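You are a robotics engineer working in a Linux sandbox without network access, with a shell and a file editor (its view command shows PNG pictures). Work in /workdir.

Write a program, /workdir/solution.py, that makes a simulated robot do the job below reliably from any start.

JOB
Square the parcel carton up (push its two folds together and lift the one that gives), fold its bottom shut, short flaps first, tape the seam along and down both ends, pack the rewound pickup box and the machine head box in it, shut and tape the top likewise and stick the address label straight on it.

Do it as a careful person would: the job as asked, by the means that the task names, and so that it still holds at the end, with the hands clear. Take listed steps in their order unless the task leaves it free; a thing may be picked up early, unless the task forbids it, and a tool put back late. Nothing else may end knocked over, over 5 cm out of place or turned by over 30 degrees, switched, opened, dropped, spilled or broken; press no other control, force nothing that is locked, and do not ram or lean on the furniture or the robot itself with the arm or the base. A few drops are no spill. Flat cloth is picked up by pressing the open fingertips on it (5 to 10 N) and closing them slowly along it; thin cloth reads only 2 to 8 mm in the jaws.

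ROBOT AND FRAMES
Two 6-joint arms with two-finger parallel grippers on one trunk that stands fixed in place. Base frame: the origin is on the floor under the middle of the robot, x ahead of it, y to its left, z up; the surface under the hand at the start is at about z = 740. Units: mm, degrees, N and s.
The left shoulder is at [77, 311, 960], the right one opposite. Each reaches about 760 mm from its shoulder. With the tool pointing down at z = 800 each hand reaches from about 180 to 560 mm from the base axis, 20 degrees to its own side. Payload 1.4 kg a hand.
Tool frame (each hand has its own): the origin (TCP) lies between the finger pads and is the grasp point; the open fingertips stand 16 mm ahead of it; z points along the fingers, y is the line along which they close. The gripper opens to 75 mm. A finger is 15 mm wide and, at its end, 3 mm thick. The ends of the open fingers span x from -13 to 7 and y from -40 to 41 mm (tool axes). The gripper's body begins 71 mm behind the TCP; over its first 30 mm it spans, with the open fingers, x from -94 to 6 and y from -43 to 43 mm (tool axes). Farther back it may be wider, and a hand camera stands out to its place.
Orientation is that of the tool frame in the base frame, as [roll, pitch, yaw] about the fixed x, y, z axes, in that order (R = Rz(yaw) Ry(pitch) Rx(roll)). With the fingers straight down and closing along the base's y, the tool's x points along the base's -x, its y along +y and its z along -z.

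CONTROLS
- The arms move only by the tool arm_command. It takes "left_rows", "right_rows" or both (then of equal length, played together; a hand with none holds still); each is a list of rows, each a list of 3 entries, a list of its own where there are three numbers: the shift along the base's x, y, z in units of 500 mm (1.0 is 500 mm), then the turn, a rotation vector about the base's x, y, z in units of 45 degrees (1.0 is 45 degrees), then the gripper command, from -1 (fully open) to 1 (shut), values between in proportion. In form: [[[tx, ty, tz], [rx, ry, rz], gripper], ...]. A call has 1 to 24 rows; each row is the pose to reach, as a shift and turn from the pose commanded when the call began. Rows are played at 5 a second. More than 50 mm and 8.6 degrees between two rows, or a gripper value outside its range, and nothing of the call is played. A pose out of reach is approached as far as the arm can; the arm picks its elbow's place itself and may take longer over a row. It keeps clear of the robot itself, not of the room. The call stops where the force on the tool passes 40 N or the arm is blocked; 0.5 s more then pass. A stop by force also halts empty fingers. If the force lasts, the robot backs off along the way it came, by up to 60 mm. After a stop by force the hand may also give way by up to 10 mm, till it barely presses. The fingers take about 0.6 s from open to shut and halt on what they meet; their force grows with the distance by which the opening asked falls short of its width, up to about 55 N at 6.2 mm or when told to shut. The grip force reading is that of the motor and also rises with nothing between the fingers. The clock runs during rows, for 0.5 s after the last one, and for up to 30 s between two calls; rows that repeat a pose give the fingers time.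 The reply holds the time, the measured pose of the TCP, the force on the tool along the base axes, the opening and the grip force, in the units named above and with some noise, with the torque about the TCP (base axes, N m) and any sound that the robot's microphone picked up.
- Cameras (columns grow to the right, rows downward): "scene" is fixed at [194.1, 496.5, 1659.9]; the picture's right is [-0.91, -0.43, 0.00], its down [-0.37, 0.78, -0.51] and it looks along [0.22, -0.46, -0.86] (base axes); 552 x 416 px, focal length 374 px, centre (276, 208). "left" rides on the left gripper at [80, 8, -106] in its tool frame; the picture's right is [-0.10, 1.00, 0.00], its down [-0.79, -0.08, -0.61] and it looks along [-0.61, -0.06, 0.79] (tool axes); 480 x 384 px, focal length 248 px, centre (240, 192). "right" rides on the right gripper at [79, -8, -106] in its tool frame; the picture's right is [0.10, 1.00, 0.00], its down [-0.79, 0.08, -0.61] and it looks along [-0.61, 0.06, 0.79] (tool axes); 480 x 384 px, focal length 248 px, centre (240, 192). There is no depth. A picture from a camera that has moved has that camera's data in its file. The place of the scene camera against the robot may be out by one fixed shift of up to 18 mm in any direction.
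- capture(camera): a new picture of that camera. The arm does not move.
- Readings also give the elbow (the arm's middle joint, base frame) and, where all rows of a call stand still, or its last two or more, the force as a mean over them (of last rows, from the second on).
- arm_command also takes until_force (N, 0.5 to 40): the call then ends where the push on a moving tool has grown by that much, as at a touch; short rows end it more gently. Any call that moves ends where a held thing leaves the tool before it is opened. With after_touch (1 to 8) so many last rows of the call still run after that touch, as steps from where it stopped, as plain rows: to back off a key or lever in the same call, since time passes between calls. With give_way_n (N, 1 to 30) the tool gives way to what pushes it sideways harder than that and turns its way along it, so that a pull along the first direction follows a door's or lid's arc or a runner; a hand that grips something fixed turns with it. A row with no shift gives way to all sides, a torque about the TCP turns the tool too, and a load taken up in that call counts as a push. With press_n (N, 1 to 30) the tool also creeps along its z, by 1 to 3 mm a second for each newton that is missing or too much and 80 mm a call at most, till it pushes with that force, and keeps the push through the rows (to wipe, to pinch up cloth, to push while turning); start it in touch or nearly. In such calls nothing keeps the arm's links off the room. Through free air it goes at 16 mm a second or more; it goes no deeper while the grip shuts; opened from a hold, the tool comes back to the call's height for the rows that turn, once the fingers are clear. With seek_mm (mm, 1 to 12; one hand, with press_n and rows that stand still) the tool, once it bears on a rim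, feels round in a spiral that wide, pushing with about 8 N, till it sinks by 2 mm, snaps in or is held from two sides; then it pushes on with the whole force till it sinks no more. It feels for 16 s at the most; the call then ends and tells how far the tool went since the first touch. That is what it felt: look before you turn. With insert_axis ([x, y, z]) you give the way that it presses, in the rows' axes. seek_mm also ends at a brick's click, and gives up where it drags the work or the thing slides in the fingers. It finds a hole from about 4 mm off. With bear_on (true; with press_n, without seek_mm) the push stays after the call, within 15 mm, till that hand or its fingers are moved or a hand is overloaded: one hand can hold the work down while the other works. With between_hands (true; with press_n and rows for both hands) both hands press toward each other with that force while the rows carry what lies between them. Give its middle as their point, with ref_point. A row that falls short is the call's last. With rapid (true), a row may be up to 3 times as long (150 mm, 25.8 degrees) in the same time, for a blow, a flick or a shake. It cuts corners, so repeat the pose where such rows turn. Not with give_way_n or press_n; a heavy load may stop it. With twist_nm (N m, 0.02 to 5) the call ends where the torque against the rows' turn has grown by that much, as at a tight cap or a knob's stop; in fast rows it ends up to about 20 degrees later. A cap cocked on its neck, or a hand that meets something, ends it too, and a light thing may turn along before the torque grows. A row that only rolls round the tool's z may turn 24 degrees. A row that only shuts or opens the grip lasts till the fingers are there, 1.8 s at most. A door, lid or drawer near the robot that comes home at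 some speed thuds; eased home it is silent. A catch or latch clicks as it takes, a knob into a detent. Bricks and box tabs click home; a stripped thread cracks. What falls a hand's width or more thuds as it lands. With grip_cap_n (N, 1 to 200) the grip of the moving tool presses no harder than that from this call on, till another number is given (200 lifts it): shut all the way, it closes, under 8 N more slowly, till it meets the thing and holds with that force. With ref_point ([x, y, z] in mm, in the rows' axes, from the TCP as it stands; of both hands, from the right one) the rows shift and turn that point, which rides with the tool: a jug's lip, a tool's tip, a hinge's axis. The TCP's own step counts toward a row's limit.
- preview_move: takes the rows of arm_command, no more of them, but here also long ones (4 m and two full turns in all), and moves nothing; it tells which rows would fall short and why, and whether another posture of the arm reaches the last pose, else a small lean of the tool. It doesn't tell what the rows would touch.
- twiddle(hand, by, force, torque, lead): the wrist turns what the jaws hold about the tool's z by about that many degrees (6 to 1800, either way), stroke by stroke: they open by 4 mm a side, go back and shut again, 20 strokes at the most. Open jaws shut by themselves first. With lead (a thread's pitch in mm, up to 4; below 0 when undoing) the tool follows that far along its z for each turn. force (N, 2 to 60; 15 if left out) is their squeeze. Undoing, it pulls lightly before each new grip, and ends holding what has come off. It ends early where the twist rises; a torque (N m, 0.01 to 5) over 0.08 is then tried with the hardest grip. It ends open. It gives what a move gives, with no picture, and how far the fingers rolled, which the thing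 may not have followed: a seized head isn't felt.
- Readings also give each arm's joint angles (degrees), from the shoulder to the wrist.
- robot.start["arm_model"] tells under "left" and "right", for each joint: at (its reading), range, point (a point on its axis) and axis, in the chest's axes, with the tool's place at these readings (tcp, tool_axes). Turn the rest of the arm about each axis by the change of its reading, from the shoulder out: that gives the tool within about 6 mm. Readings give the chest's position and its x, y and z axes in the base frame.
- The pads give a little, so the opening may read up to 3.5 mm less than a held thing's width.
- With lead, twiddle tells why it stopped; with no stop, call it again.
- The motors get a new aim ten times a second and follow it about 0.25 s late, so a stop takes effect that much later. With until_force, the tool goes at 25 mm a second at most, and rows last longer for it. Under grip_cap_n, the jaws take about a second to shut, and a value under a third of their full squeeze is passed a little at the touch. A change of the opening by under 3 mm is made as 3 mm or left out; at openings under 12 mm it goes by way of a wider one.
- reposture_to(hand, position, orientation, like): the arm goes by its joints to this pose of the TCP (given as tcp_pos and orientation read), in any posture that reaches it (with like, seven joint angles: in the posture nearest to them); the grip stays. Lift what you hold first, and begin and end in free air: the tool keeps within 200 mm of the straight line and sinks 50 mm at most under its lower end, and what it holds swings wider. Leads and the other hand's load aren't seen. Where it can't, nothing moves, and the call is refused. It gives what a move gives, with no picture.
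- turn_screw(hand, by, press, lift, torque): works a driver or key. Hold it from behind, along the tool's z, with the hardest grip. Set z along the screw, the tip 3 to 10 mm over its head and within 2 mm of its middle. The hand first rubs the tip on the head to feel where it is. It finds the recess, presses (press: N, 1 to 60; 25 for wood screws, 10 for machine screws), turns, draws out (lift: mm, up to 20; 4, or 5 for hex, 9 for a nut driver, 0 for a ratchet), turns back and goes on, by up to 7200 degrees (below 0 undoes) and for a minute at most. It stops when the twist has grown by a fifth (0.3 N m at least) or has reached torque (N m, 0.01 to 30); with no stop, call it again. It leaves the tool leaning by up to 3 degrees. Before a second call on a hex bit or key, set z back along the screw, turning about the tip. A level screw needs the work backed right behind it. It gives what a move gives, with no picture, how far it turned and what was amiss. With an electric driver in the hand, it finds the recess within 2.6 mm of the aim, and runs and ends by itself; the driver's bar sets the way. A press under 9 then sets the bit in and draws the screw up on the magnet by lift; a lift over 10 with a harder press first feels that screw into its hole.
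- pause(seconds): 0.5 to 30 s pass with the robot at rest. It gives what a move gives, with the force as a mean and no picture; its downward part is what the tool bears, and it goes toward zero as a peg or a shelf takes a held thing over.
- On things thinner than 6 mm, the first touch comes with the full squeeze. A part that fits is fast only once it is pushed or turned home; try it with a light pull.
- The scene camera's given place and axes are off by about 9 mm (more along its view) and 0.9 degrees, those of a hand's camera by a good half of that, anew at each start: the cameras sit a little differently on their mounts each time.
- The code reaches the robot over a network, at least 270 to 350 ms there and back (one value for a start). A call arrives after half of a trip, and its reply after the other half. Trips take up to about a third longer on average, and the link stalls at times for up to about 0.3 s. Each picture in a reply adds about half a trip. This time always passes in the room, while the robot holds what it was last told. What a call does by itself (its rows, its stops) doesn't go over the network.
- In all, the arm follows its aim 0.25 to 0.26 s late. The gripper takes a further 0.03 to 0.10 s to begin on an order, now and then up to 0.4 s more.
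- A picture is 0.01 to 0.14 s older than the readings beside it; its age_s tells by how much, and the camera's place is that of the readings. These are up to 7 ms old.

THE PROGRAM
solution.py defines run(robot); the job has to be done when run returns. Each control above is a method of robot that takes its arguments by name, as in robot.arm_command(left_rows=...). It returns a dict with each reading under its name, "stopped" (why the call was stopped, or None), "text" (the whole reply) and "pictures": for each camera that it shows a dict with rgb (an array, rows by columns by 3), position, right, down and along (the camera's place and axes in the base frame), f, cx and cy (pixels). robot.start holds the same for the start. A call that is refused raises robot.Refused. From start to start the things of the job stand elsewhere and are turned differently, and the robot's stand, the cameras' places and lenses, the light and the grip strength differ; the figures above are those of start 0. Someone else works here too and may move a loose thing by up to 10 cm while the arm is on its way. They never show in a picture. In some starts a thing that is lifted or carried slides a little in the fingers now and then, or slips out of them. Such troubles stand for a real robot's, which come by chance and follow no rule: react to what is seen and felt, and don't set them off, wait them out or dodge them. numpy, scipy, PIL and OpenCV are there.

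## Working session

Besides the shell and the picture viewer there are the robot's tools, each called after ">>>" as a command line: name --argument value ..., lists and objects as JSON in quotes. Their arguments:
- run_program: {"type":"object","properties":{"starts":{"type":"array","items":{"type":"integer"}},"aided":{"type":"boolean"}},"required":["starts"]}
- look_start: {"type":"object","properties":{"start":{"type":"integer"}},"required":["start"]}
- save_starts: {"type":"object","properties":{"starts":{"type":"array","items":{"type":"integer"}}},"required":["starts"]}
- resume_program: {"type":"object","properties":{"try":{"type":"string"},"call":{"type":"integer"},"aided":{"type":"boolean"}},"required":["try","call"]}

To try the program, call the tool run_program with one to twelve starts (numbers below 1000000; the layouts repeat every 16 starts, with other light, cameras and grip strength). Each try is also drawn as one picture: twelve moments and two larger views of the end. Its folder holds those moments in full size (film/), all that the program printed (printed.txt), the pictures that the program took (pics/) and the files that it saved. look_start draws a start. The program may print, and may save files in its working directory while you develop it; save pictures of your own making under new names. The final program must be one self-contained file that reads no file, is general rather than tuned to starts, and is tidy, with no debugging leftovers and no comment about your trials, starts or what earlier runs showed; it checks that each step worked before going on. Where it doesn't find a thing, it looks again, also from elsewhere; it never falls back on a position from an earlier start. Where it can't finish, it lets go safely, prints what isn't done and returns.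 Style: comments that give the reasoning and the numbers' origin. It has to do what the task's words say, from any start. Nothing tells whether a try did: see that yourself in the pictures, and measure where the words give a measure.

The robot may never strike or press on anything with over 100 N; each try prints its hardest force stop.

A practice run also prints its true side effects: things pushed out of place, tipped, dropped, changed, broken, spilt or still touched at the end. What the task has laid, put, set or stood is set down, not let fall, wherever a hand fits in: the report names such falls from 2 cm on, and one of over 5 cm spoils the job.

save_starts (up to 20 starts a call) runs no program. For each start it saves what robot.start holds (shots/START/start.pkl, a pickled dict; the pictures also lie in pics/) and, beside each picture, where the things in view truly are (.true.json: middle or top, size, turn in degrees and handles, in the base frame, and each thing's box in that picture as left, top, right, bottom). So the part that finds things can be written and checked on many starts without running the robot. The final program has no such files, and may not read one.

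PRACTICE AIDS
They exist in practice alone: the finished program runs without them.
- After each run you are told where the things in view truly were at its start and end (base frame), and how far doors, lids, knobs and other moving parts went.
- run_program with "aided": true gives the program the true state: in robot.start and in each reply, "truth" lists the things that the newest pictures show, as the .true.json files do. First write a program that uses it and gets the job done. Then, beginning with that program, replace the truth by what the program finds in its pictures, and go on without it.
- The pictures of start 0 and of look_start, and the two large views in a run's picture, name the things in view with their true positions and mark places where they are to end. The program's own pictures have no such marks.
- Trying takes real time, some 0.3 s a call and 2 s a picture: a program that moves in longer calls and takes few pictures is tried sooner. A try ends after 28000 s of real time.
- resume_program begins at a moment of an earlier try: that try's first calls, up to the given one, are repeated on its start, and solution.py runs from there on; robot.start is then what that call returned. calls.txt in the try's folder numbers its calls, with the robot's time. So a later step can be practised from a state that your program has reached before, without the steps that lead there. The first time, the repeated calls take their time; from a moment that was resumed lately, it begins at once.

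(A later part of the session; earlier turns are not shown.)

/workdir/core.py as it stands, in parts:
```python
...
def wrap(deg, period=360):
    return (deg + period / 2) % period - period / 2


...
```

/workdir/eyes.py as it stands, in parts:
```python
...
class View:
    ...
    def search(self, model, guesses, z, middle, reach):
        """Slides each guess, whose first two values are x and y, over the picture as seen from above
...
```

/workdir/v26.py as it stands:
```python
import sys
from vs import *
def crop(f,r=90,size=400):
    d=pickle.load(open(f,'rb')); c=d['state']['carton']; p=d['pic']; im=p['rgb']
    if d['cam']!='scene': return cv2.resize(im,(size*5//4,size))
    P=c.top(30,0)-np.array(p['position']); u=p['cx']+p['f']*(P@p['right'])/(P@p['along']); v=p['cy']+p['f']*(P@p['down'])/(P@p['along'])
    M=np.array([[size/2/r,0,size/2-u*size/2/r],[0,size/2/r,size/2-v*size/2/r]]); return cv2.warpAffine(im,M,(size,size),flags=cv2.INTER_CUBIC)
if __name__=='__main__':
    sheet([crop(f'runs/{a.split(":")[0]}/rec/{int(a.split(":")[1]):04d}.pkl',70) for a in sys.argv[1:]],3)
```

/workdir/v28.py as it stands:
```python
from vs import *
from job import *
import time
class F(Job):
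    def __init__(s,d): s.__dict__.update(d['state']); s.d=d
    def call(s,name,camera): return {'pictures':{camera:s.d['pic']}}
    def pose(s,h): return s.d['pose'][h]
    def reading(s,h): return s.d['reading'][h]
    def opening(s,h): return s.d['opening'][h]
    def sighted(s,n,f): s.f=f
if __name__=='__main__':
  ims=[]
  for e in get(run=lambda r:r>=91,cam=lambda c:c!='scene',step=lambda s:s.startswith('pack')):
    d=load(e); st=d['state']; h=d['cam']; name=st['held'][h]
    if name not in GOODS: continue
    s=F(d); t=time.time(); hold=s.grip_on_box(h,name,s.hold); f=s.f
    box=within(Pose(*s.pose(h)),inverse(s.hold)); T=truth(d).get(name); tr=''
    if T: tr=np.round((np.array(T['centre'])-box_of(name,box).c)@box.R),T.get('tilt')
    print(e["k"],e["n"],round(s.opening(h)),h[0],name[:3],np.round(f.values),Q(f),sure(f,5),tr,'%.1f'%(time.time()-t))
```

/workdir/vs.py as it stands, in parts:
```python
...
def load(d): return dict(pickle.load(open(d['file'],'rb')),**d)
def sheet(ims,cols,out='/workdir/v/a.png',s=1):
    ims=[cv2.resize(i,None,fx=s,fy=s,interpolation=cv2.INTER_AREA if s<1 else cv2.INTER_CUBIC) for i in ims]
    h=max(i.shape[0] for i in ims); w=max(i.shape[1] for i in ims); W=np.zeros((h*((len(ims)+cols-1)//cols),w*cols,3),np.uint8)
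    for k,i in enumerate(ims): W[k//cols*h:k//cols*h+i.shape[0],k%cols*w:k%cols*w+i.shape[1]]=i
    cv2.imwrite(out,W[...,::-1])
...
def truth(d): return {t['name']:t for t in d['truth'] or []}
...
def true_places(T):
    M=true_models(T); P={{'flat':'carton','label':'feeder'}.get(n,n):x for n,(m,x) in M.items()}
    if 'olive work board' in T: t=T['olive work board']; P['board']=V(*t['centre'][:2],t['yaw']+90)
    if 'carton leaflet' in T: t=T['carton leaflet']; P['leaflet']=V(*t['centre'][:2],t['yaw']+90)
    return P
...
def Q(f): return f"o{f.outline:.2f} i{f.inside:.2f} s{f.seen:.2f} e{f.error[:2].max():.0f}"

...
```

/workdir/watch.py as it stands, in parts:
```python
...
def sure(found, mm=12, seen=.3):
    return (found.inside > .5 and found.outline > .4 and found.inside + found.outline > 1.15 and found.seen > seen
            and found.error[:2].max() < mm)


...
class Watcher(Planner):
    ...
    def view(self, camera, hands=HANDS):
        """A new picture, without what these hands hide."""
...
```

```bash
cd /workdir; export OMP_NUM_THREADS=1; ls runs/094_start124/rec | head -8 | tr '\n' ' '; cat > v34.py <<'E'
import sys
from v28 import *
class S(Job):
    "survey replayed on recorded pictures"
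    def __init__(s,k):
        fs=sorted(glob.glob(f'runs/{k}/rec/*.pkl'))[:14]; s.ds=[d for d in (pickle.load(open(f,'rb')) for f in fs) if d['step']=='survey']; ds=s.ds
        s.__dict__.update(ds[0]['state']); s.ds=ds; s.i=0; s.d=ds[0]; s.T={}
        for d in ds: s.T.update(truth(d))
        s.log=[]
    def call(s,name,camera): return {'pictures':{camera:s.d['pic']}}
    def pose(s,h): return s.d['pose'][h]
    def reading(s,h): return s.d['reading'][h]
    def opening(s,h): return s.d['opening'][h]
    def sighted(s,n,f):
        try: e=f.values-true_places(s.T)[n]; e[2]=wrap(e[2],180 if n!='gun' else 360)
        except Exception: e=None
        s.log.append((s.d['n'],s.d['cam'],n,np.round(f.values),e if e is None else np.round(e),Q(f),sure(f,20)))
    def run(s):
        views,places=[],{}
        for d in s.ds:
            s.d=d; views.append(s.view(d['cam'])); s.search(views,places)
        s.views,s.places=views,places
if __name__=='__main__':
    s=S(sys.argv[1]); s.run()
    for l in s.log:
        if l[2]=='gun': print(*l)
    sheet([d['pic']['rgb'] for d in s.ds],3)
E
python v34.py 094_start124; sed -n '/^def gun_faces/,/^def /p' eyes.py; sed -n '/^def merit/,/^def /p' eyes.py; sed -n '/^COLOURS/,/^SOFT/p' eyes.py
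```

```text
0005.pkl 0012.pkl 0017.pkl 0021.pkl 0026.pkl 0030.pkl 0031.pkl 0042.pkl 5 scene gun [ 552. -680.  359.] [-18.   1.  -1.] o1.00 i0.88 s0.36 e7 True
12 left gun [ 514. -516.   91.] [-56. 166.  91.] o0.96 i0.92 s0.50 e20 True
17 left gun [ 288. -485.  290.] [-282.  196.  -70.] o0.00 i0.01 s0.00 e40 False
21 right gun [ 363. -334.  330.] [-207.  347.  -30.] o0.00 i0.02 s0.08 e39 False
26 right gun [ 567. -689.  360.] [-3. -8. -0.] o0.51 i0.54 s0.95 e5 False
def gun_faces(x, y, yaw):
    gun = placed(x, y, TABLE + 29, yaw)
    return (prism(gun, disc(-106, 60, 54.8), -25, 23, 'orange', 'roll') + prism(gun, disc(-106, 60, 37.5), 24.5, 24.5, 'red', 'hub')
            + prism(gun, oblong(-295, -175, 23.5, 45.5), -16, 14, 'red', 'handle'))


def box_faces(name, top, tag='white'):
def merit(found):
    return found.score * (1 + found.outline * np.sign(found.score))


def corners_of(box):
COLOURS = {'table': ((-.3, .075), (-.13, .13), (-1.5, .6)),
           'card': ((.22, .66), (-.6, -.03), (-3, 1.2)),
           'orange': ((.42, 1.1), (-3, -.3), (-3, 1.2)),
           'rim': ((.27, 1.1), (-3, .03), (-3, 1.2)),
           'red': ((.68, 2), (-.25, .22), (-1.2, 1.2)),
           'purple': ((.27, 1.3), (.17, .9), (-3, 1.2)),
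           'white': ((-.1, .28), (-.02, .4), (.2, 2)),
           'paper': ((.05, .3), (-.02, .4), (-1.2, 2)),
           'black': ((.04, .3), (.06, .5), (-4, -.15)),
           'board': ((.06, .6), (-.6, .06), (-1.2, .8))}
SOFTNESS = V(.015, .02, .06)
```

View /workdir/v/a.png

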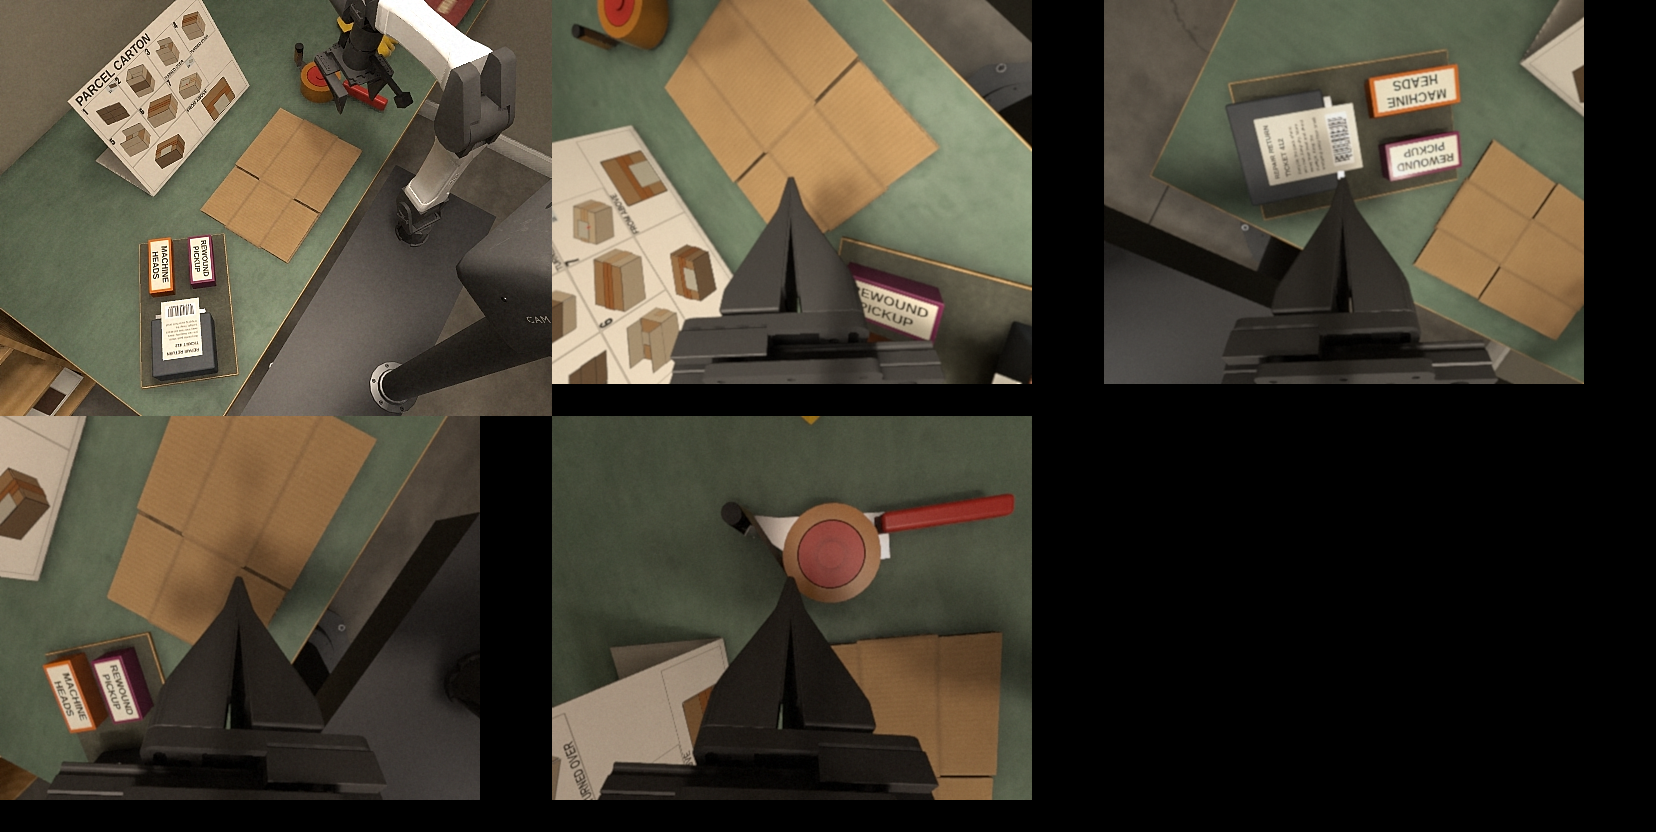

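```bash
cd /workdir; f=runs/094_start114/log.txt; grep -E "^(spot|survey|bias)" $f; sed -n '/== swing2/,$p' $f | grep -v "plan .* parking" | cut -c1-175 | head -88
```

```text
spot [360 -120 740] edge 197
survey err carton[-1 1 1] gun[1 2 1] feeder[-2 3 1] rewound[-2 2 0] machine[-2 2 0]
bias [0.4, 0.2, -0.2, 0.3, -1.8, 1.7, -2.3, 2.5, 0.6] [0.4, 0.3, 0.1, 1.5, -1.4, 4.7, 4.8, -2.0, -0.5]
== swing2 call 321 t685 real 1292 | bB=90 fB=90 lB=90 lW=90 rB=90 in[373 -120 911] y-54 t90
   plan right swinging (0, 30, -90) 45
  #324 ! right hand out of reach, approached as far as the arm can: row 19 (row 19: the arm would meet the other arm; short by 8.0 mm and 2.0 degrees)
  #327 ! right hand out of reach, approached as far as the arm can: row 1 (row 1: the arm would meet the other arm; short by 3.0 mm and 2.0 degrees)
  #330 ! right hand out of reach, approached as far as the arm can: row 2 (row 2: the arm would meet the other arm; short by 7.0 mm and 5.0 degrees)
  TROUBLE the right hand finds no free way @ swing:378 go:74
== regroup2 call 332 t700 real 1312 | bB=90 fB=90 lB=90 lW=90 rB=90 in[373 -120 911] y-54 t90
  #336 ! the right forearm leant on something, up to 5 N
   see #339 carton 1v [371 -118 126 90 90 90 90 90] err[-2 2 0 0 0 0 0 -0] o0.92 i0.99 s1.00
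== swing2 call 339 t714 real 1333 | bB=90 fB=90 lB=90 lW=90 rB=90 in[373 -120 911] y-54 t90
   plan right swinging (0, 30, 0) 48
   see #343 carton 2v [370 -119 126 90 90 90 90 90] err[-3 2 -0 0 -0 0 0 -0] o0.87 i0.97 s0.90
   see #350 carton 1v [494 -63 139 86 -0 0 0 -0] err[-26 -41 -3 -3] o0.77 i0.96 s1.00
== stand_up2 call 350 t736 real 1376 | bB=90 bT=3 fB=90 lB=90 lW=90 rB=90 in[520 -21 856] y-38 t161
   plan right stand (0, 0, 1, 20, 8) 35
   see #355 carton 2v [495 -61 140 85 -0 0 0 -0] err[2 -4 -2 -5] o0.25 i0.87 s0.77
   see #355 carton 2v [495 -61 140 85 -0 0 0 -0] err[2 -4 -2 -5] o0.25 i0.87 s0.77
#357 t755 pinched l:e[1 -0 -2]F[-0 -0 1]o75 r:e[9 -0 19]F[1 1 -3]o3 
#359 t759 hanging r:e[17 13 31]F[1 1 -7]o2 | bB=90 bT=3 fB=90 fT=-7 lB=90 lW=90 rB=90 in[405 -72 817] y-44 t133
#361 t764 landing r:e[9 7 9]F[-1 -1 -1]o2 
#362 t765 landing r:e[7 4 10]F[-1 -0 -2]o2 
#363 t767 landing r:e[5 3 8]F[-0 -0 -2]o2 
#364 t768 landing r:e[2 2 6]F[0 0 -2]o2 
#365 t770 landing r:e[-1 1 5]F[0 0 -1]o2 
#366 t771 landing r:e[-4 -1 7]F[1 1 -3]o2 
#367 t773 landing r:e[-8 -4 14]F[2 3 -5]o2 
#369 t777 dragged r:e[3 2 4]F[-0 0 -1]o2 
   see #376 carton 1v [343 -123 131 90 -1 1 16 -2] err[-4 0 1 -0 -0 0 13 -4] o0.87 i0.98 s0.99
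== pack machine2 call 376 t786 real 1501 | bB=90 bT=3 fB=90 lB=90 lW=90 rB=90 in[347 -123 748] y-50 t90
   plan left best_place (303, 108, 775, 62, -15, 0, 0, 0, 0) 15
   see #382 machine head box 2v [542 77 95] err[-10 -1 -0] o0.81 i0.75 s0.58
   see #382 machine head box 2v [542 77 95] err[-10 -1 -0] o0.81 i0.74 s0.58
#385 t809 box taken l:e[-1 2 -7]F[-0 1 2]o49 r:e[2 2 -0]F[-0 -0 0]o75 
#389 t820 box down l:e[1 1 31]F[-0 -11 -23]o49 
#393 t826 box put l:e[-1 -1 1]F[0 0 -1]o75 
   see #395 machine head box 2v [300 103 63] err[-6 -2 -1] o0.60 i0.71 s0.59
== pack machine2 call 395 t826 real 1595 | bB=90 bT=3 fB=90 lB=90 lW=90 rB=90 in[347 -123 748] y-50 t90
   plan right packing (0, -16) 9
   plan right ease (30, 0, 15, 0, -10) 15
   see #402 machine head box 2v [304 107 64] err[-2 2 -0] o0.86 i0.73 s0.56
#405 t849 box taken l:e[0 2 -2]F[-0 0 1]o75 r:e[-1 -2 -7]F[-1 -1 2]o51 
   see #406 carton 1v [344 -124 131 90 -1 2 16 -2] err[-4 -1 1 -1 -0 nan 12 -4] o0.82 i0.98 s0.70
   see #409 hold 1v [-1 1 1 -5 1 -0]  o0.49 i0.96 s0.91
   plan right packing (0, -12) 9
#413 t870 box down r:e[1 1 11]F[2 5 -9]o51 
#417 t878 box put r:e[-1 -1 -4]F[-0 -1 2]o60 
   see #423 carton 1v [344 -123 131 90 -1 1 15 -2] err[-4 0 1 -0 -1 0 12 -4] o0.79 i0.97 s0.99
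== pack rewound2 call 423 t886 real 1741 | bB=90 bT=3 fB=90 lB=90 lW=90 rB=90 in[347 -123 748] y-50 t90
   plan right packing (180, 8) -2
   plan right ease (30, 0, 15, 0, 0) 20
   see #430 rewound pickup box 2v [527 62 87] err[-2 2 -0] o0.89 i0.81 s0.48
   see #430 rewound pickup box 2v [527 62 87] err[-2 2 -0] o0.89 i0.81 s0.48
  TROUBLE the rewound pickup box has been moved @ pack:972 take_box:897 confirm:346
== pack rewound2 call 430 t902 real 1782 | bB=90 bT=3 fB=90 lB=90 lW=90 rB=90 in[347 -123 748] y-50 t90
   plan right packing (0, 0) -1
   plan right ease (38, 0, 22, 0, -10) 17
   see #436 rewound pickup box 2v [528 62 87] err[-1 2 -0] o0.78 i0.71 s0.61
#439 t916 box taken l:e[-0 2 -1]F[-0 -0 1]o75 r:e[1 0 -6]F[-0 -1 2]o54 
   see #440 carton 1v [343 -123 130 91 -1 1 15 -2] err[-5 0 0 0 0 -0 nan -4] o0.77 i0.94 s0.45
  #441 ! stopped in row 5 (right hand): the held thing left the tool; the commanded pose is now the measured one
  TROUBLE stopped in row 5 (right hand): the held thing left the tool; the commanded pose is now the measured one @ pack:976 go:72
== regroup2 call 443 t922 real 1830 | bB=90 bT=3 fB=90 lB=90 lW=90 rB=90 in[347 -123 748] y-50 t90
   see #453 rewound pickup box 1v [518 49 92] err[-2 3 -0] o0.73 i0.91 s1.00
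   see #458 carton 1v [344 -123 131 91 -1 1 15 -2] err[-4 0 1 0 -0 -0 12 -4] o0.81 i0.97 s0.99
== pack rewound2 call 458 t940 real 1868 | bB=90 bT=3 fB=90 lB=90 lW=90 rB=90 in[347 -123 748] y-50 t90
   plan left packing (0, -8) 0
   plan left ease (30, 0, 15, 180, 0) 17
   see #472 rewound pickup box 2v [517 42 92] err[-3 -4 -0] o0.79 i0.72 s0.53
#475 t961 box taken l:e[-2 1 -6]F[-1 1 2]o52 r:e[1 1 -1]F[-0 -0 0]o74 
   see #476 carton 1v [344 -123 131 90 -1 1 15 -2] err[-4 0 1 -0 -0 0 12 -4] o0.84 i0.97 s1.00
   see #479 hold 1v [1 0 2 -0 -1 -0]  o0.88 i0.85 s0.84
   plan left packing (0, 16) 0
#483 t979 box down l:e[3 -4 17]F[1 -2 -4]o52 
#487 t987 box put l:e[-1 2 -1]F[-1 1 -0]o62 
   see #493 carton 1v [344 -123 131 90 -1 1 15 -2] err[-4 0 1 -0 -0 0 12 -4] o0.81 i0.94 s1.00
== flare far2 call 493 t997 real 2021 | bB=90 bT=3 fB=90 lB=90 lW=90 rB=90 in[347 -123 748] y-50 t90
   plan left flaring (75, -30, 1) 17
   see #497 carton 2v [343 -121 131 90 1 -1 14 1] err[-4 3 1 -0 2 -1 11 -0] o0.59 i0.96 s0.71
#500 t1011 flared l:e[-4 0 -1]F[-2 -1 -6]o2 r:e[0 1 -1]F[0 -0 0]o74 
   see #509 carton 1v [345 -123 132 90 -1 1 16 -10] err[-4 1 1 -1 -0 -0 13 -3] o0.87 i0.94 s1.00
== flare near2 call 509 t1022 real 2091 | bB=90 bT=3 fB=90 fT=-6 lB=90 lW=90 rB=90 in[348 -123 748] y-49 t90
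   plan right flaring (-50, -30, 1) 17
   see #514 carton 2v [334 -131 139 84 0 0 8 -11] err[-14 -8 8 -7 1 -1 5 -4] o0.58 i0.94 s0.49
   see #514 carton 2v [334 -131 139 83 1 -0 7 -11] err[-15 -8 8 -8 2 -1 4 -5] o0.62 i0.93 s0.47
  TROUBLE the right hand has missed the flap @ flare:465 pinch:331
== regroup2 call 516 t1038 real 2125 | bB=90 bT=12 fB=90 fT=-6 lB=90 lW=90 rB=90 in[344 -123 748] y-46 t90
   see #526 carton 1v [340 -123 135 89 -1 1 23 -10] err[-5 1 1 -1 -1 -0 20 -4] o0.78 i0.94 s1.00
== bring_to_spot2 call 526 t1052 real 2157 | bB=90 bT=3 fB=90 fT=-6 lB=90 lW=90 rB=90 in[344 -123 748] y-46 t90
```

```bash
cd /workdir; sed -n 325,386p job.py; sed -n 437,557p job.py
```

```text
        self.find('carton')

    def pinch(self, hand):
        """Shuts the jaws on a flap; the pads give, so its 3.5 mm read as about 2."""
        self.grip(hand, 0)
        if not .9 < self.opening(hand) < 9:
            raise Trouble(f'the {hand} hand has missed the flap')

    def on_spot(self):
        return self.carton._replace(c=self.spot + Z * self.carton.foot, R=Rz(self.seam))

    def drag(self, goal):
        """Slides the carton by the pinched flap, lifted a little so that it can't tip, and lets go."""
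        here = self.want['right']
        goal = Way(V(*goal.p[:2], here.p[2]), goal.R, 0, FREE)
        lift = wrench(Z * 1.5 + unit(goal.p - here.p) * .7)
        self.move('right', *[raised(way, 6)._replace(push=lift) for way in (here, goal)], goal, goal, step=10, turn=3)
        self.note('dragged')
        self.grip('right', 50)
        self.move('right', raised(self.want['right'], 25), backed(raised(self.want['right'], 25), 25), step=20)
        self.carton = self.on_spot()
        self.things['carton'] = [self.carton.block()]

    def off_spot(self, mm, degrees):
        """Whether the carton stands too far off for the arms. Two drags in a row will do."""
        turn = azimuth(self.carton.R[:, 0]) - azimuth(BASE['left'] - self.carton.c) - 1
        return ((np.linalg.norm(self.carton.c - self.on_spot().c) > mm or abs(turn) > degrees)
                and self.done[-2:] != ['bring_to_spot'] * 2)

    def bring_to_spot(self):
        def dragging(side, skew, sign):
            ways = [carton.pinch(side, self.flaps[side], 0, skew, sign) for carton in (self.carton, self.on_spot())]
            return [raised(ways[0], 45, 60), *ways, raised(ways[1], 45, 60)]

        option = self.plan('right', dragging, grid(('near', 'far'), range(-45, 46, 15), (1, -1)), self.room('carton'),
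                           cost=lambda side, skew, sign: abs(skew) / 15 + max(self.flaps[side] - 15, 0))
        self.go('right', dragging(*option)[0])
        self.confirm('carton', 'right')
        self.move('right', *[way._replace(opening=60) for way in dragging(*option)[:2]], step=15)
        self.pinch('right')
        self.pinched.add(option[0])
        self.drag(dragging(*option)[2])
        self.find('carton')

    def swing(self, az):
        """Turns the carton to the right on the table: pushed at its left end, it pivots on the right one."""
        def swinging(skew, tilt, roll):
            pivot, contact = self.carton.top(-105, 0), self.carton.top(92, HALF[1] + CARD / 2 + 3, -22)
            return [at_tip(pivot + Rz(angle) @ (contact - pivot), tool(az - 80 + skew, tilt, roll))
                    for angle in np.linspace(7, az - azimuth(self.carton.R[:, 0]), 5)]

        option = self.plan('right', swinging, grid((-30, 0, 30), (20, 30, 40), (-90, 0, 90)), self.room('carton'),
                           [[self.carton.block(CARD)]] + [[]] * 4, lambda skew, tilt, roll: abs(skew) / 10 + abs(tilt - 30) / 5)
        self.go('right', raised(swinging(*option)[0], 40))
        self.confirm('carton', 'right')
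        ways, carton = swinging(*option), self.carton
        self.move('right', raised(ways[0], 40), *ways, step=9)
        self.move('right', backed(ways[-2], 10), raised(ways[-2], 50), step=20)
        self.carton = carton._replace(c=carton.at(-105, 0, 0) + heading(az) * 105, R=Rz(az))
        self.things['carton'] = grown([self.carton.block(CARD)], 10)
        self.find('carton')

    # ------------------------------------------------------------ folding shut

    def card(self, *skip):
        """The standing carton's walls and flaps."""
        return self.carton.walls() + [self.carton.flap_box(side, angle)
                                      for side, angle in self.flaps.items() if side not in skip]

    def bending(self, side, angle, along, skew, sign, moment):
        """Turns a long flap in a pinch, with the crease's moment (N m), and holds the carton down by its hinge."""
        way, (hinge, F) = self.carton.pinch(side, angle, along, skew, sign), self.carton.flap(side, 0)
        force = -Z * 3 if angle > 0 else -Z * 7 + F[:, 1] * moment / .16
        return way._replace(push=wrench(force, hinge + self.carton.R[:, 0] * along * .8 - way.p)
                            + np.r_[0, 0, 0, F[:, 0] * moment])

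    def flare(self, side):
        """A long flap that leans in by 2.5 degrees stops the short ones dead, so one that has been
        pinched is bent outward. It springs back to about a third."""
        def flaring(*option):
            ways = [self.carton.pinch(side, angle, *option) for angle in (self.flaps[side], -26, -10)]
            return [backed(ways[0], 50, 50), *ways, backed(ways[-1], 50, 45)]

        hand = 'left' if side == 'far' else 'right'
        options = grid((75,), range(-75, -29, 15), (1, -1)) if side == 'far' else grid((0, -50), range(-45, 46, 15), (1, -1))
        self.things['carton'] = self.card()
        option = self.plan(hand, flaring, options, self.room('carton') + self.arm(OTHER[hand]), self.card(side))
        self.go(hand, flaring(*option)[0])
        self.confirm('carton', hand)
        self.move(hand, *[way._replace(opening=50) for way in flaring(*option)[:2]], step=15)
        self.pinch(hand)
        self.move(hand, *[self.bending(side, angle, *option, moment) for angle, moment in
                          [(self.flaps[side], 0), (-10, -.2), (-18, -.24), (-26, -.26)]], step=8, turn=4)
        self.note('flared')
        self.move(hand, self.bending(side, -10, *option, 0), turn=6)
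        self.let_go(hand)
        self.flaps[side], self.things['carton'] = -8, self.card()
        self.pinched.discard(side)
        self.find('carton')

    def fold_far(self):
        """Pushes the far flap shut with the left fingertip while the right hand holds the carton. The tip
        slides on card, so it pushes along the flap's normal, and never gets far ahead of the flap."""
        carton, first = self.carton, self.flaps['far']
        hinge, inward = carton.flap('far', 0)[0], carton.R[:, 1]

        def way(option, angle, newtons=0):
            az, tilt, roll, rise = option
            R = tool(azimuth(inward) + az, tilt * (1 - rise * np.clip(angle / 90, 0, 1)), roll)
            return at_tip(hinge + carton.flap('far', angle)[1] @ V(0, 3, 60) + carton.R[:, 0] * 60, R,
                          -carton.flap('far', max(angle - 10, 0))[1][:, 1] * newtons)

        angles = np.linspace(first - 24, 90, 5)

        def folding(*option):
            return [way(option, angle) for angle in angles]

        options = grid(range(-90, 91, 15), (30, 40, 50, 60), range(-150, 181, 30), (0, .3, .6))
        touched = [self.card('far') + [carton.flap_box('far', max(angle, first))] for angle in angles]
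        option = self.plan('left', folding, options, self.room('carton') + self.arm('right'), touched,
                           lambda *option: np.linalg.norm(log(way(option, 90).R @ self.straddle(0, 0, 18).R.T)) / 20)
        self.things['carton'] = self.card()
        self.go('left', way(option, first - 24))
        self.against('left', [way(option, first - 8), way(option, first + 4, 3), way(option, first + 14, 5)])
        newtons, angle = 5, first
        while newtons < 10:
            tip = self.pose('left')[0] + self.pose('left')[1] @ TIP - hinge - self.error('right')[0] * V(1, 1, 0)
            before, angle = angle, np.degrees(np.arctan2(tip @ inward, tip[2])) + 3
            self.note(f'closing far {angle:.0f} {newtons}')
            if angle > 76:
                break
            newtons += angle < before + 7
            self.against('left', [way(option, min(angle + 20, 90), newtons)], step=6)
        else:
            raise Trouble('the far flap does not fold')
        self.against('left', [way(option, 90, 6)], step=6)
        self.flaps['far'] = 90
        self.note('folded far')

    def flap_way(self, side, option, angle, tilt, by_tip, force=0 * Z):
        """The right hand on a flap: with its tip on the face, or with the sloping back of its fingers on the edge."""
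        extra, yaw, lean, off = option
        (hinge, F), inward = self.carton.flap(side, angle), -self.carton.R @ SIDES[side]
        R = exp(inward * lean) @ tool(azimuth(inward) + yaw, tilt + extra)
        point, radius = (V(0, 0, 16), by_tip) if by_tip else (V(-26, 0, -11), FLAP)
        return at_tip(hinge + F @ V(off, 2, radius), R, inward * force[0] + Z * force[2], tip=point)

    def fold_short(self, side):
        """A level push on a flap slides or shears the open carton, and a fingertip slips on a steep one.
        So the back of the fingers bears down on the flap's edge, which also holds the carton to the table,
        and then rolls onto its tip. Bent on to 124 degrees, the flap stays at 68."""
        # Angle of the flap, tilt of the hand, the tip's distance from the hinge; level and downward force.
        stages = [(0, -14, 0, 0, 0), (5, -14, 0, 2, 5.5), (15, -14, 0, 1.4, 5.3), (28, -18, 0, .7, 5),
                  (45, -27, 0, .3, 4.5), (62, -36, 0, 0, 4.5), (80, -38, 0, 0, 5.5), (88, -34, 46, 0, 5.5),
                  (98, -26, 52, 0, 5.5), (110, -16, 57, -.3, 5.2), (124, -8, 60, -.6, 5)]

        def ways(option, stages):
            return [self.flap_way(side, option, *stage[:3], V(stage[3], 0, -stage[4])) for stage in stages]

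        def folding(*option):
            return [raised(ways(option, stages[:1])[0], 25), *ways(option, stages[::2])]

        options = grid((-6, 0, 6), (-24, -12, 0, 12), range(-30, 31, 6), range(-30, 31, 10))
        option = self.plan('right', folding, options, self.room('carton') + self.arm('left'),
                           [self.carton.flap_box(other, self.flaps[other]) for other in ('near', 'far')],
                           lambda extra, yaw, lean, off: abs(extra) / 3 + abs(yaw) / 8 + abs(lean) / 10 + abs(off) / 15)
        self.things['carton'] = self.card()
        self.go('right', folding(*option)[0])
        self.confirm('carton', 'right')
        rest = [stage for stage in stages if stage[0] >= self.flaps[side] - 12]
        first = ways(option, rest)[0]._replace(push=FREE)
        self.move('right', raised(first, 25), first, *ways(option, rest[:-4]), step=7, turn=4)
        self.note('folding 80')
        self.move('right', *ways(option, rest[-4:]), step=7, turn=4)
        self.note('folded ' + side)
        back = ways(option, [(106, -8, 60, 0, 0), (90, -8, 60, 0, 0)])
        self.move('right', *back, raised(back[-1], 70), step=15)
        self.flaps[side] = 65
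        self.things['carton'] = self.card()
        self.find('carton')
        if self.flaps[side] < 50:
            self.pinched = {other for other in ('near', 'far') if self.flaps[other] > -3}
```

```bash
cd /workdir; f=runs/094_start114/log.txt; sed -n '/== bring_to_spot2 call 526/,$p' $f | grep -v "plan .* parking" | cut -c1-165 | head -44; ls runs/094_start114/rec | tail -22 | tr '\n' ' '
```

```text
== bring_to_spot2 call 526 t1052 real 2157 | bB=90 bT=3 fB=90 fT=-6 lB=90 lW=90 rB=90 in[344 -123 748] y-46 t90
   plan right dragging ('near', -30, 1) -1
   see #530 carton 2v [300 -117 135 91 -1 2 23 -21] err[-44 6 1 0 -1 1 20 -15] o0.18 i0.84 s0.33 e3
   see #530 carton 2v [321 -140 135 90 -1 -0 24 -30] err[-23 -17 1 -0 -1 -1 21 -24] o0.51 i0.89 s0.30
  TROUBLE the carton has been moved @ bring_to_spot:362 confirm:346
== bring_to_spot2 call 530 t1059 real 2175 | bB=90 bT=3 fB=90 fT=-6 lB=90 lW=90 rB=90 in[344 -123 748] y-46 t90
   plan right dragging ('near', -30, 1) -2
   see #534 carton 2v [332 -129 135 89 -1 1 17 -20] err[-13 -7 1 -1 -1 -0 10 -14] o0.55 i0.84 s0.20
   see #534 carton 2v [333 -127 134 90 4 1 16 -17] err[-11 -6 0 -1 5 0 9 -11] o0.63 i0.84 s0.20
  TROUBLE the right hand has missed the flap @ bring_to_spot:364 pinch:331
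== regroup2 call 536 t1073 real 2214 | bB=90 bT=14 fB=90 fT=-6 lB=90 lW=90 rB=90 in[351 -112 748] y-47 t90
   see #545 carton 1v [348 -111 133 91 -2 1 14 -9] err[-4 1 0 0 -1 -0 3 -3] o0.82 i0.90 s1.00
== flare near2 call 545 t1086 real 2241 | bB=90 bT=11 fB=90 fT=-6 lB=90 lW=90 rB=90 in[351 -112 748] y-47 t90
   plan right flaring (-50, -30, 1) 20
   see #549 carton 2v [347 -112 133 91 0 0 13 -10] err[-5 1 0 0 1 -1 2 -3] o0.68 i0.97 s0.46
#552 t1102 flared l:e[1 -0 -1]F[-0 0 1]o75 r:e[-5 3 5]F[18 -2 -18]o3 
   see #561 carton 1v [352 -112 134 91 -1 0 -5 -7] err[-2 2 -0 0 -0 -0 1 -1] o0.89 i0.95 s1.00
== fold_short left2 call 561 t1116 real 2305 | bB=90 bT=-5 fB=90 fT=-6 lB=90 lW=90 rB=90 in[353 -113 748] y-46 t90
   plan right folding (0, 0, 6, 0) 23
   see #565 carton 2v [350 -111 134 90 -1 -0 -6 -7] err[-3 3 0 -0 -0 -1 -1 -1] o0.94 i0.97 s0.31
#566 t1131 folding 80 l:e[1 0 -1]F[-0 0 0]o75 r:e[-4 1 -1]F[0 -1 -4]o0 
#568 t1134 folded left r:e[-4 -3 -3]F[0 0 -4]o0 | bB=90 bT=-5 fB=90 fT=-6 lB=90 lT=128 lW=90 rB=90 in[353 -113 748] y-46 t90
   see #574 carton 1v [351 -112 134 91 -16 -0 -4 -8] err[-4 2 -0 0 -85 -1 1 -2] o0.96 i0.95 s1.00
== fold_short left2 call 574 t1143 real 2363 | bB=90 bT=-5 fB=90 fT=-6 lB=90 lT=69 lW=90 rB=90 in[354 -113 748] y-46 t90
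   plan right folding (0, 0, 6, 0) 24
   see #578 carton 2v [350 -111 134 90 -22 -0 -6 -7] err[-4 2 0 -0 -91 -1 -1 -1] o0.78 i0.97 s0.30
#579 t1159 folding 80 l:e[1 0 -0]F[-0 0 0]o75 r:e[-4 -4 -9]F[0 -0 -1]o0 
#581 t1162 folded left r:e[-5 -4 -5]F[0 0 -3]o0 | bB=90 bT=-5 fB=90 fT=-6 lB=90 lT=129 lW=90 rB=90 in[354 -113 748] y-46 t90
   see #587 carton 1v [351 -112 134 91 -16 -0 -4 -8] err[-4 2 0 0 -89 -1 2 -2] o0.95 i0.94 s0.99
== fold_short left2 call 587 t1172 real 2407 | bB=90 bT=-5 fB=90 fT=-6 lB=90 lT=73 lW=90 rB=90 in[354 -113 748] y-46 t90
   plan right folding (0, 0, 6, 0) 24
   see #591 carton 2v [351 -111 134 90 -21 0 -6 -7] err[-4 2 0 -0 -94 -1 -1 -1] o0.84 i0.96 s0.31
#592 t1187 folding 80 l:e[0 0 -0]F[-0 0 0]o75 r:e[-3 -4 -10]F[0 -0 -1]o0 
#594 t1190 folded left r:e[-5 -4 -6]F[0 -0 -2]o0 | bB=90 bT=-5 fB=90 fT=-6 lB=90 lT=130 lW=90 rB=90 in[354 -113 748] y-46 t90
   see #600 carton 1v [350 -112 134 91 -16 -0 -3 -8] err[-4 2 0 0 -91 -1 2 -2] o0.96 i0.95 s1.00
== fold_short left2 call 600 t1199 real 2455 | bB=90 bT=-5 fB=90 fT=-6 lB=90 lT=75 lW=90 rB=90 in[354 -113 748] y-46 t90
   plan right folding (0, 0, 6, 0) 24
   see #604 carton 2v [351 -111 134 90 -22 0 -6 -8] err[-4 2 0 -0 -97 -1 -1 -1] o0.81 i0.96 s0.30
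#605 t1215 folding 80 l:e[0 0 -0]F[-0 0 0]o75 r:e[-4 -4 -10]F[1 -0 -1]o0 
#607 t1218 folded left r:e[-4 -4 -6]F[0 -0 -2]o0 | bB=90 bT=-5 fB=90 fT=-6 lB=90 lT=130 lW=90 rB=90 in[354 -113 748] y-46 t90
   see #613 carton 1v [350 -111 134 91 -16 -0 -4 -8] err[-4 2 -0 0 -93 -1 2 -2] o0.96 i0.95 s0.99
== fold_short left2 call 613 t1227 real 2504 | bB=90 bT=-5 fB=90 fT=-6 lB=90 lT=77 lW=90 rB=90 in[354 -113 748] y-46 t90
   plan right folding (0, 0, 6, 0) 24
   see #617 carton 2v [351 -111 134 90 -22 0 -7 -7] err[-4 3 0 -0 -99 -1 -1 -1] o0.84 i0.97 s0.30
0549.pkl 0561.pkl 0564.pkl 0565.pkl 0568.pkl 0574.pkl 0577.pkl 0578.pkl 0581.pkl 0587.pkl 0590.pkl 0591.pkl 0594.pkl 0600.pkl 0603.pkl 0604.pkl 0607.pkl 0613.pkl 0616.pkl 0617.pkl 0620.pkl 0626.pkl 
```

```bash
cd /workdir; export OMP_NUM_THREADS=1; python v26.py 094_start114:376 094_start114:509 094_start114:574; cp v/a.png v/b.png; python - <<'E'
import cv2,numpy as np,pickle
from vs import *
top=cv2.imread('v/b.png')[...,::-1]
ims=[cv2.resize(pickle.load(open(f'runs/094_start114/rec/{n:04d}.pkl','rb'))['pic']['rgb'],(400,320)) for n in (514,530,578)]
cv2.imwrite('v/a.png',np.vstack([top,np.hstack(ims)])[...,::-1])
E
sed -n '/^def carton_faces/,/^def [a-z_]*(/p' eyes.py
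```

```text
def carton_faces(carton, flaps):
    # The folds take up a little of the walls.
    shear = X, V(.983 * carton.skew, np.sqrt(1 - carton.skew ** 2), 0), Z
    panels = {}
    for (side, n), bent in zip(SIDES.items(), flaps):
        middle, along = n * HALF, cross(Z, n)
        wall, flap = (along * (abs(along) @ HALF + more) for more in (0, -4.75))
        panels[side + ' wall'] = middle + np.outer((-1, 1, 1, -1), wall) + np.outer((-1, -1, 1, 1), Z * HALF[2])
        for end, angle in (1, bent), (-1, 0):
            if end > 0 or carton.foot == ON_FLAPS:
                hinge = middle + Z * end * (HALF[2] + (CARD - 8 * abs(n[0])) * max(sin(angle), 0) / 2)
                edge = hinge + (Z * end * cos(angle) - n * sin(angle)) * (FLAP - 2 * abs(n[0]))
                panels[side + ' foot' * (end < 0)] = np.array([hinge - flap, hinge + flap, edge + flap, edge - flap])
    if carton.foot == ON_BOTTOM:
        panels['bottom'] = np.c_[oblong(-1, 1, -1, 1) * HALF[:2], np.full(4, -ON_BOTTOM)]
    axes = shear @ carton.R.T
    return [Face(carton.c + corners @ axes, 'card', name) for name, corners in panels.items()]


def lying(x, y, az, angle, foot):
```

View /workdir/v/a.png

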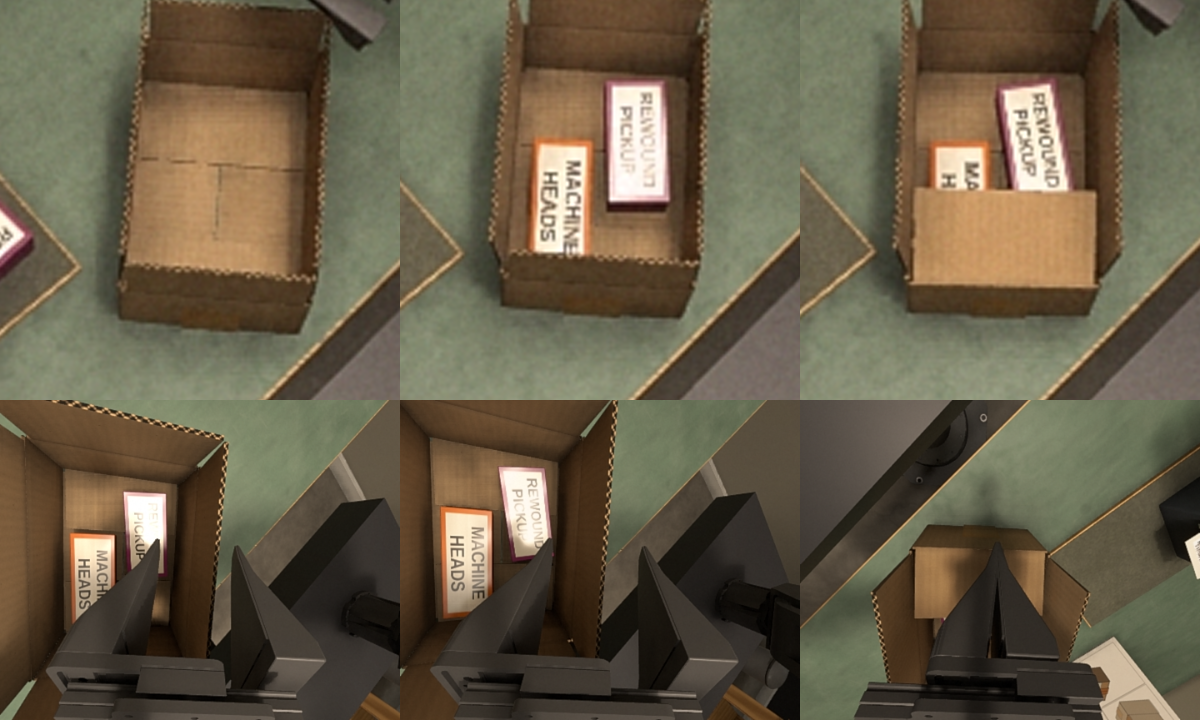

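```bash
cd /workdir; f=runs/094_start116/log.txt; grep -E "^(spot|survey)" $f; sed -n '/== shut1/,$p' $f | grep -v "plan .* parking" | cut -c1-165 | head -60
```

```text
spot [360 -120 740] edge 241
survey err carton[-7 3 -0] gun[-4 2 1] feeder[-5 1 -1] rewound[-6 3 -1] machine[-5 1 -1]
== shut1 call 178 t387 real 697 | bB=-3 lB=70 lW=87 rB=71 in[358 -111 911] y-53 t90
   plan left corner (-75, 1) 25
   see #183 carton 2v [353 -114 127 87 68 67 -1 -4] err[-7 -1 0 -0 -3 -4 -0 -1] o0.91 i0.94 s0.48
#186 t404 corner l:e[-1 -0 -1]F[1 -1 -3]o3 r:e[0 -2 -0]F[-0 0 0]o75 
   plan right flattening (-12, 5, 8) 8
#191 t415 flattened r:e[-1 -1 -3]F[-0 1 -2]o0 | bB=-4 lB=95 lW=88 rB=100 in[358 -112 911] y-53 t90
#195 t423 latched l:e[1 1 1]F[-1 0 -3]o3 r:e[-1 -1 -3]F[0 -1 1]o0 | bB=45 lB=84 lW=87 rB=90 in[359 -113 911] y-53 t90
   plan right folding (12, 0, 0, -50) 14
#199 t438 folding 60 r:e[-13 -9 4]F[1 1 -6]o0 
#200 t442 folding 28 r:e[0 1 -0]F[0 -0 0]o0 
#201 t444 folding 54 r:e[1 2 3]F[2 1 -5]o0 
#203 t446 folded near r:e[7 5 7]F[-0 -0 -6]o0 | bB=46 fB=83 lB=89 lW=90 rB=89 in[369 -113 911] y-52 t90
   plan left folding (75, 40, -30, 0) 26
#211 t466 closing far 47 5 l:e[-6 -4 1]F[-2 -2 -2]o0 r:e[3 1 -1]F[2 1 -9]o0 
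#212 t468 closing far 68 5 l:e[-3 -1 1]F[-1 -2 -5]o0 
#213 t470 closing far 87 5 l:e[-1 1 2]F[-0 -2 -6]o0 
#215 t471 folded far l:e[-2 1 3]F[0 -2 -8]o0 | bB=90 fB=90 fT=4 lB=90 lW=90 rB=90 in[369 -113 911] y-52 t90
#219 t480 shut l:e[-1 -3 1]F[1 0 -12]o50 r:e[-0 -1 -2]F[-0 -0 1]o0 | bB=90 fB=90 fT=4 lB=90 lW=90 rB=90 in[364 -117 911] y-52 t90
== tape1 call 219 t480 real 896 | bB=90 fB=90 fT=4 lB=90 lW=90 rB=90 in[364 -117 911] y-52 t90
   see #223 gun 2v [597 -608 22] err[-3 0 1] o0.60 i0.57 s0.22 e4
#226 t498 gun taken r:e[-1 2 -3]F[-1 -0 1]o22 
   see #228 carton 2v [359 -118 128 90 90 90 90 90] err[-6 -1 0 0 0 -0 -0 0] o0.72 i0.87 s0.63
   see #231 tape 1v [1 94] true 0 o0.92 i0.99 s0.48
#232 t513 roll [-141 -2 -52] [-0 -1 -1] 
#233 t515 roll [-117 0 -55] [6 -1 -1] 
#234 t517 roll [-124 -0 -32] [6 -0 1] RIP
#235 t518 roll [-124 0 -16] [6 -1 0] RIP
#236 t520 roll [-111 -9 11] [2 0 -0] 
#237 t522 roll [-95 -1 9] [-0 0 -6] RIP
#238 t525 roll [-35 -1 11] [1 -0 -6] RIP
   see #239 tape 1v [-2 43] true -2 o0.85 i0.99 s0.48
   plan left pressing (0, 58, -105, 55, -60) 28
#245 t540 held down l:e[-1 1 -1]F[0 -0 -16]o0 
#247 t547 roll [77 -1 11] [1 -0 -6] RIP
#248 t549 roll [94 -1 12] [0 -1 -5] 
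#249 t551 roll [102 -2 11] [0 -0 -4] RIP
#250 t552 roll [108 -2 11] [0 -0 -4] 
#251 t553 roll [133 -5 -7] [-0 -1 -1] 
#252 t556 roll [131 -3 -15] [-1 -1 -0] 
#253 t557 roll [129 -5 -11] [-2 1 -1] 
#254 t558 roll [124 0 -11] [-4 -1 -0] 
#255 t559 roll [121 -0 -7] [-6 1 -1] RIP
#256 t561 roll [127 -0 -31] [-7 -2 -1] RIP
#257 t563 roll [126 -2 -49] [-7 0 -1] 
#258 t564 roll [125 -2 -50] [-6 1 -0] 
  #259 ! heard: snap
#259 t566 roll [126 -6 -44] [-6 1 -2] 
#260 t568 roll [163 0 -50] [-0 -0 -1] 
#266 t584 taped l:e[3 -2 1]F[-0 0 -0]o75 r:e[1 -1 1]F[-0 -0 0]o22 
   see #274 gun 2v [602 -605 21] err[-2 -1 1] o0.63 i0.64 s0.16 e4
#274 t602 gun put r:e[-2 -0 -5]F[-0 0 1]o60 
== check_strip2 call 274 t602 real 1187 | bB=90 fB=90 lB=90 lW=90 rB=90 in[365 -117 911] y-52 t90
   see #279 carton 1v [360 -118 128 90 72 -2 -3 1] err[-5 -0 0 -0 -18 -92 -93 -89] o0.64 i0.66 s1.00
   plan left viewing (2, 40, 270, 255) 50
#284 t622 strip [60 58 57 30 1 2 1] [-55 -54 -53 -27 0 -2 -1] [-61 -29 -28 -14 -3 -1 -1] l:e[-0 0 1]F[1 -1 -0]o0 r:e[1 -1 1]F[-0 -0 -1]o75 
   plan right viewing (82, 50, 270, 165) 23
#288 t630 strip [30 26 23 38 1 0 1] [28 25 -21 -33 -1 -0 -1] [9 -6 -9 -9 -1 -0 1] r:e[-0 -1 1]F[-0 0 -0]o0 
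== tape1 call 293 t644 real 1244 | bB=90 fB=90 lB=90 lW=90 rB=90 in[365 -117 911] y-52 t90
   see #296 gun 2v [609 -609 19] err[5 -4 -1] o0.54 i0.70 s0.17 e5
   see #296 gun 2v [609 -609 19] err[5 -4 -1] o0.54 i0.70 s0.17 e5
```

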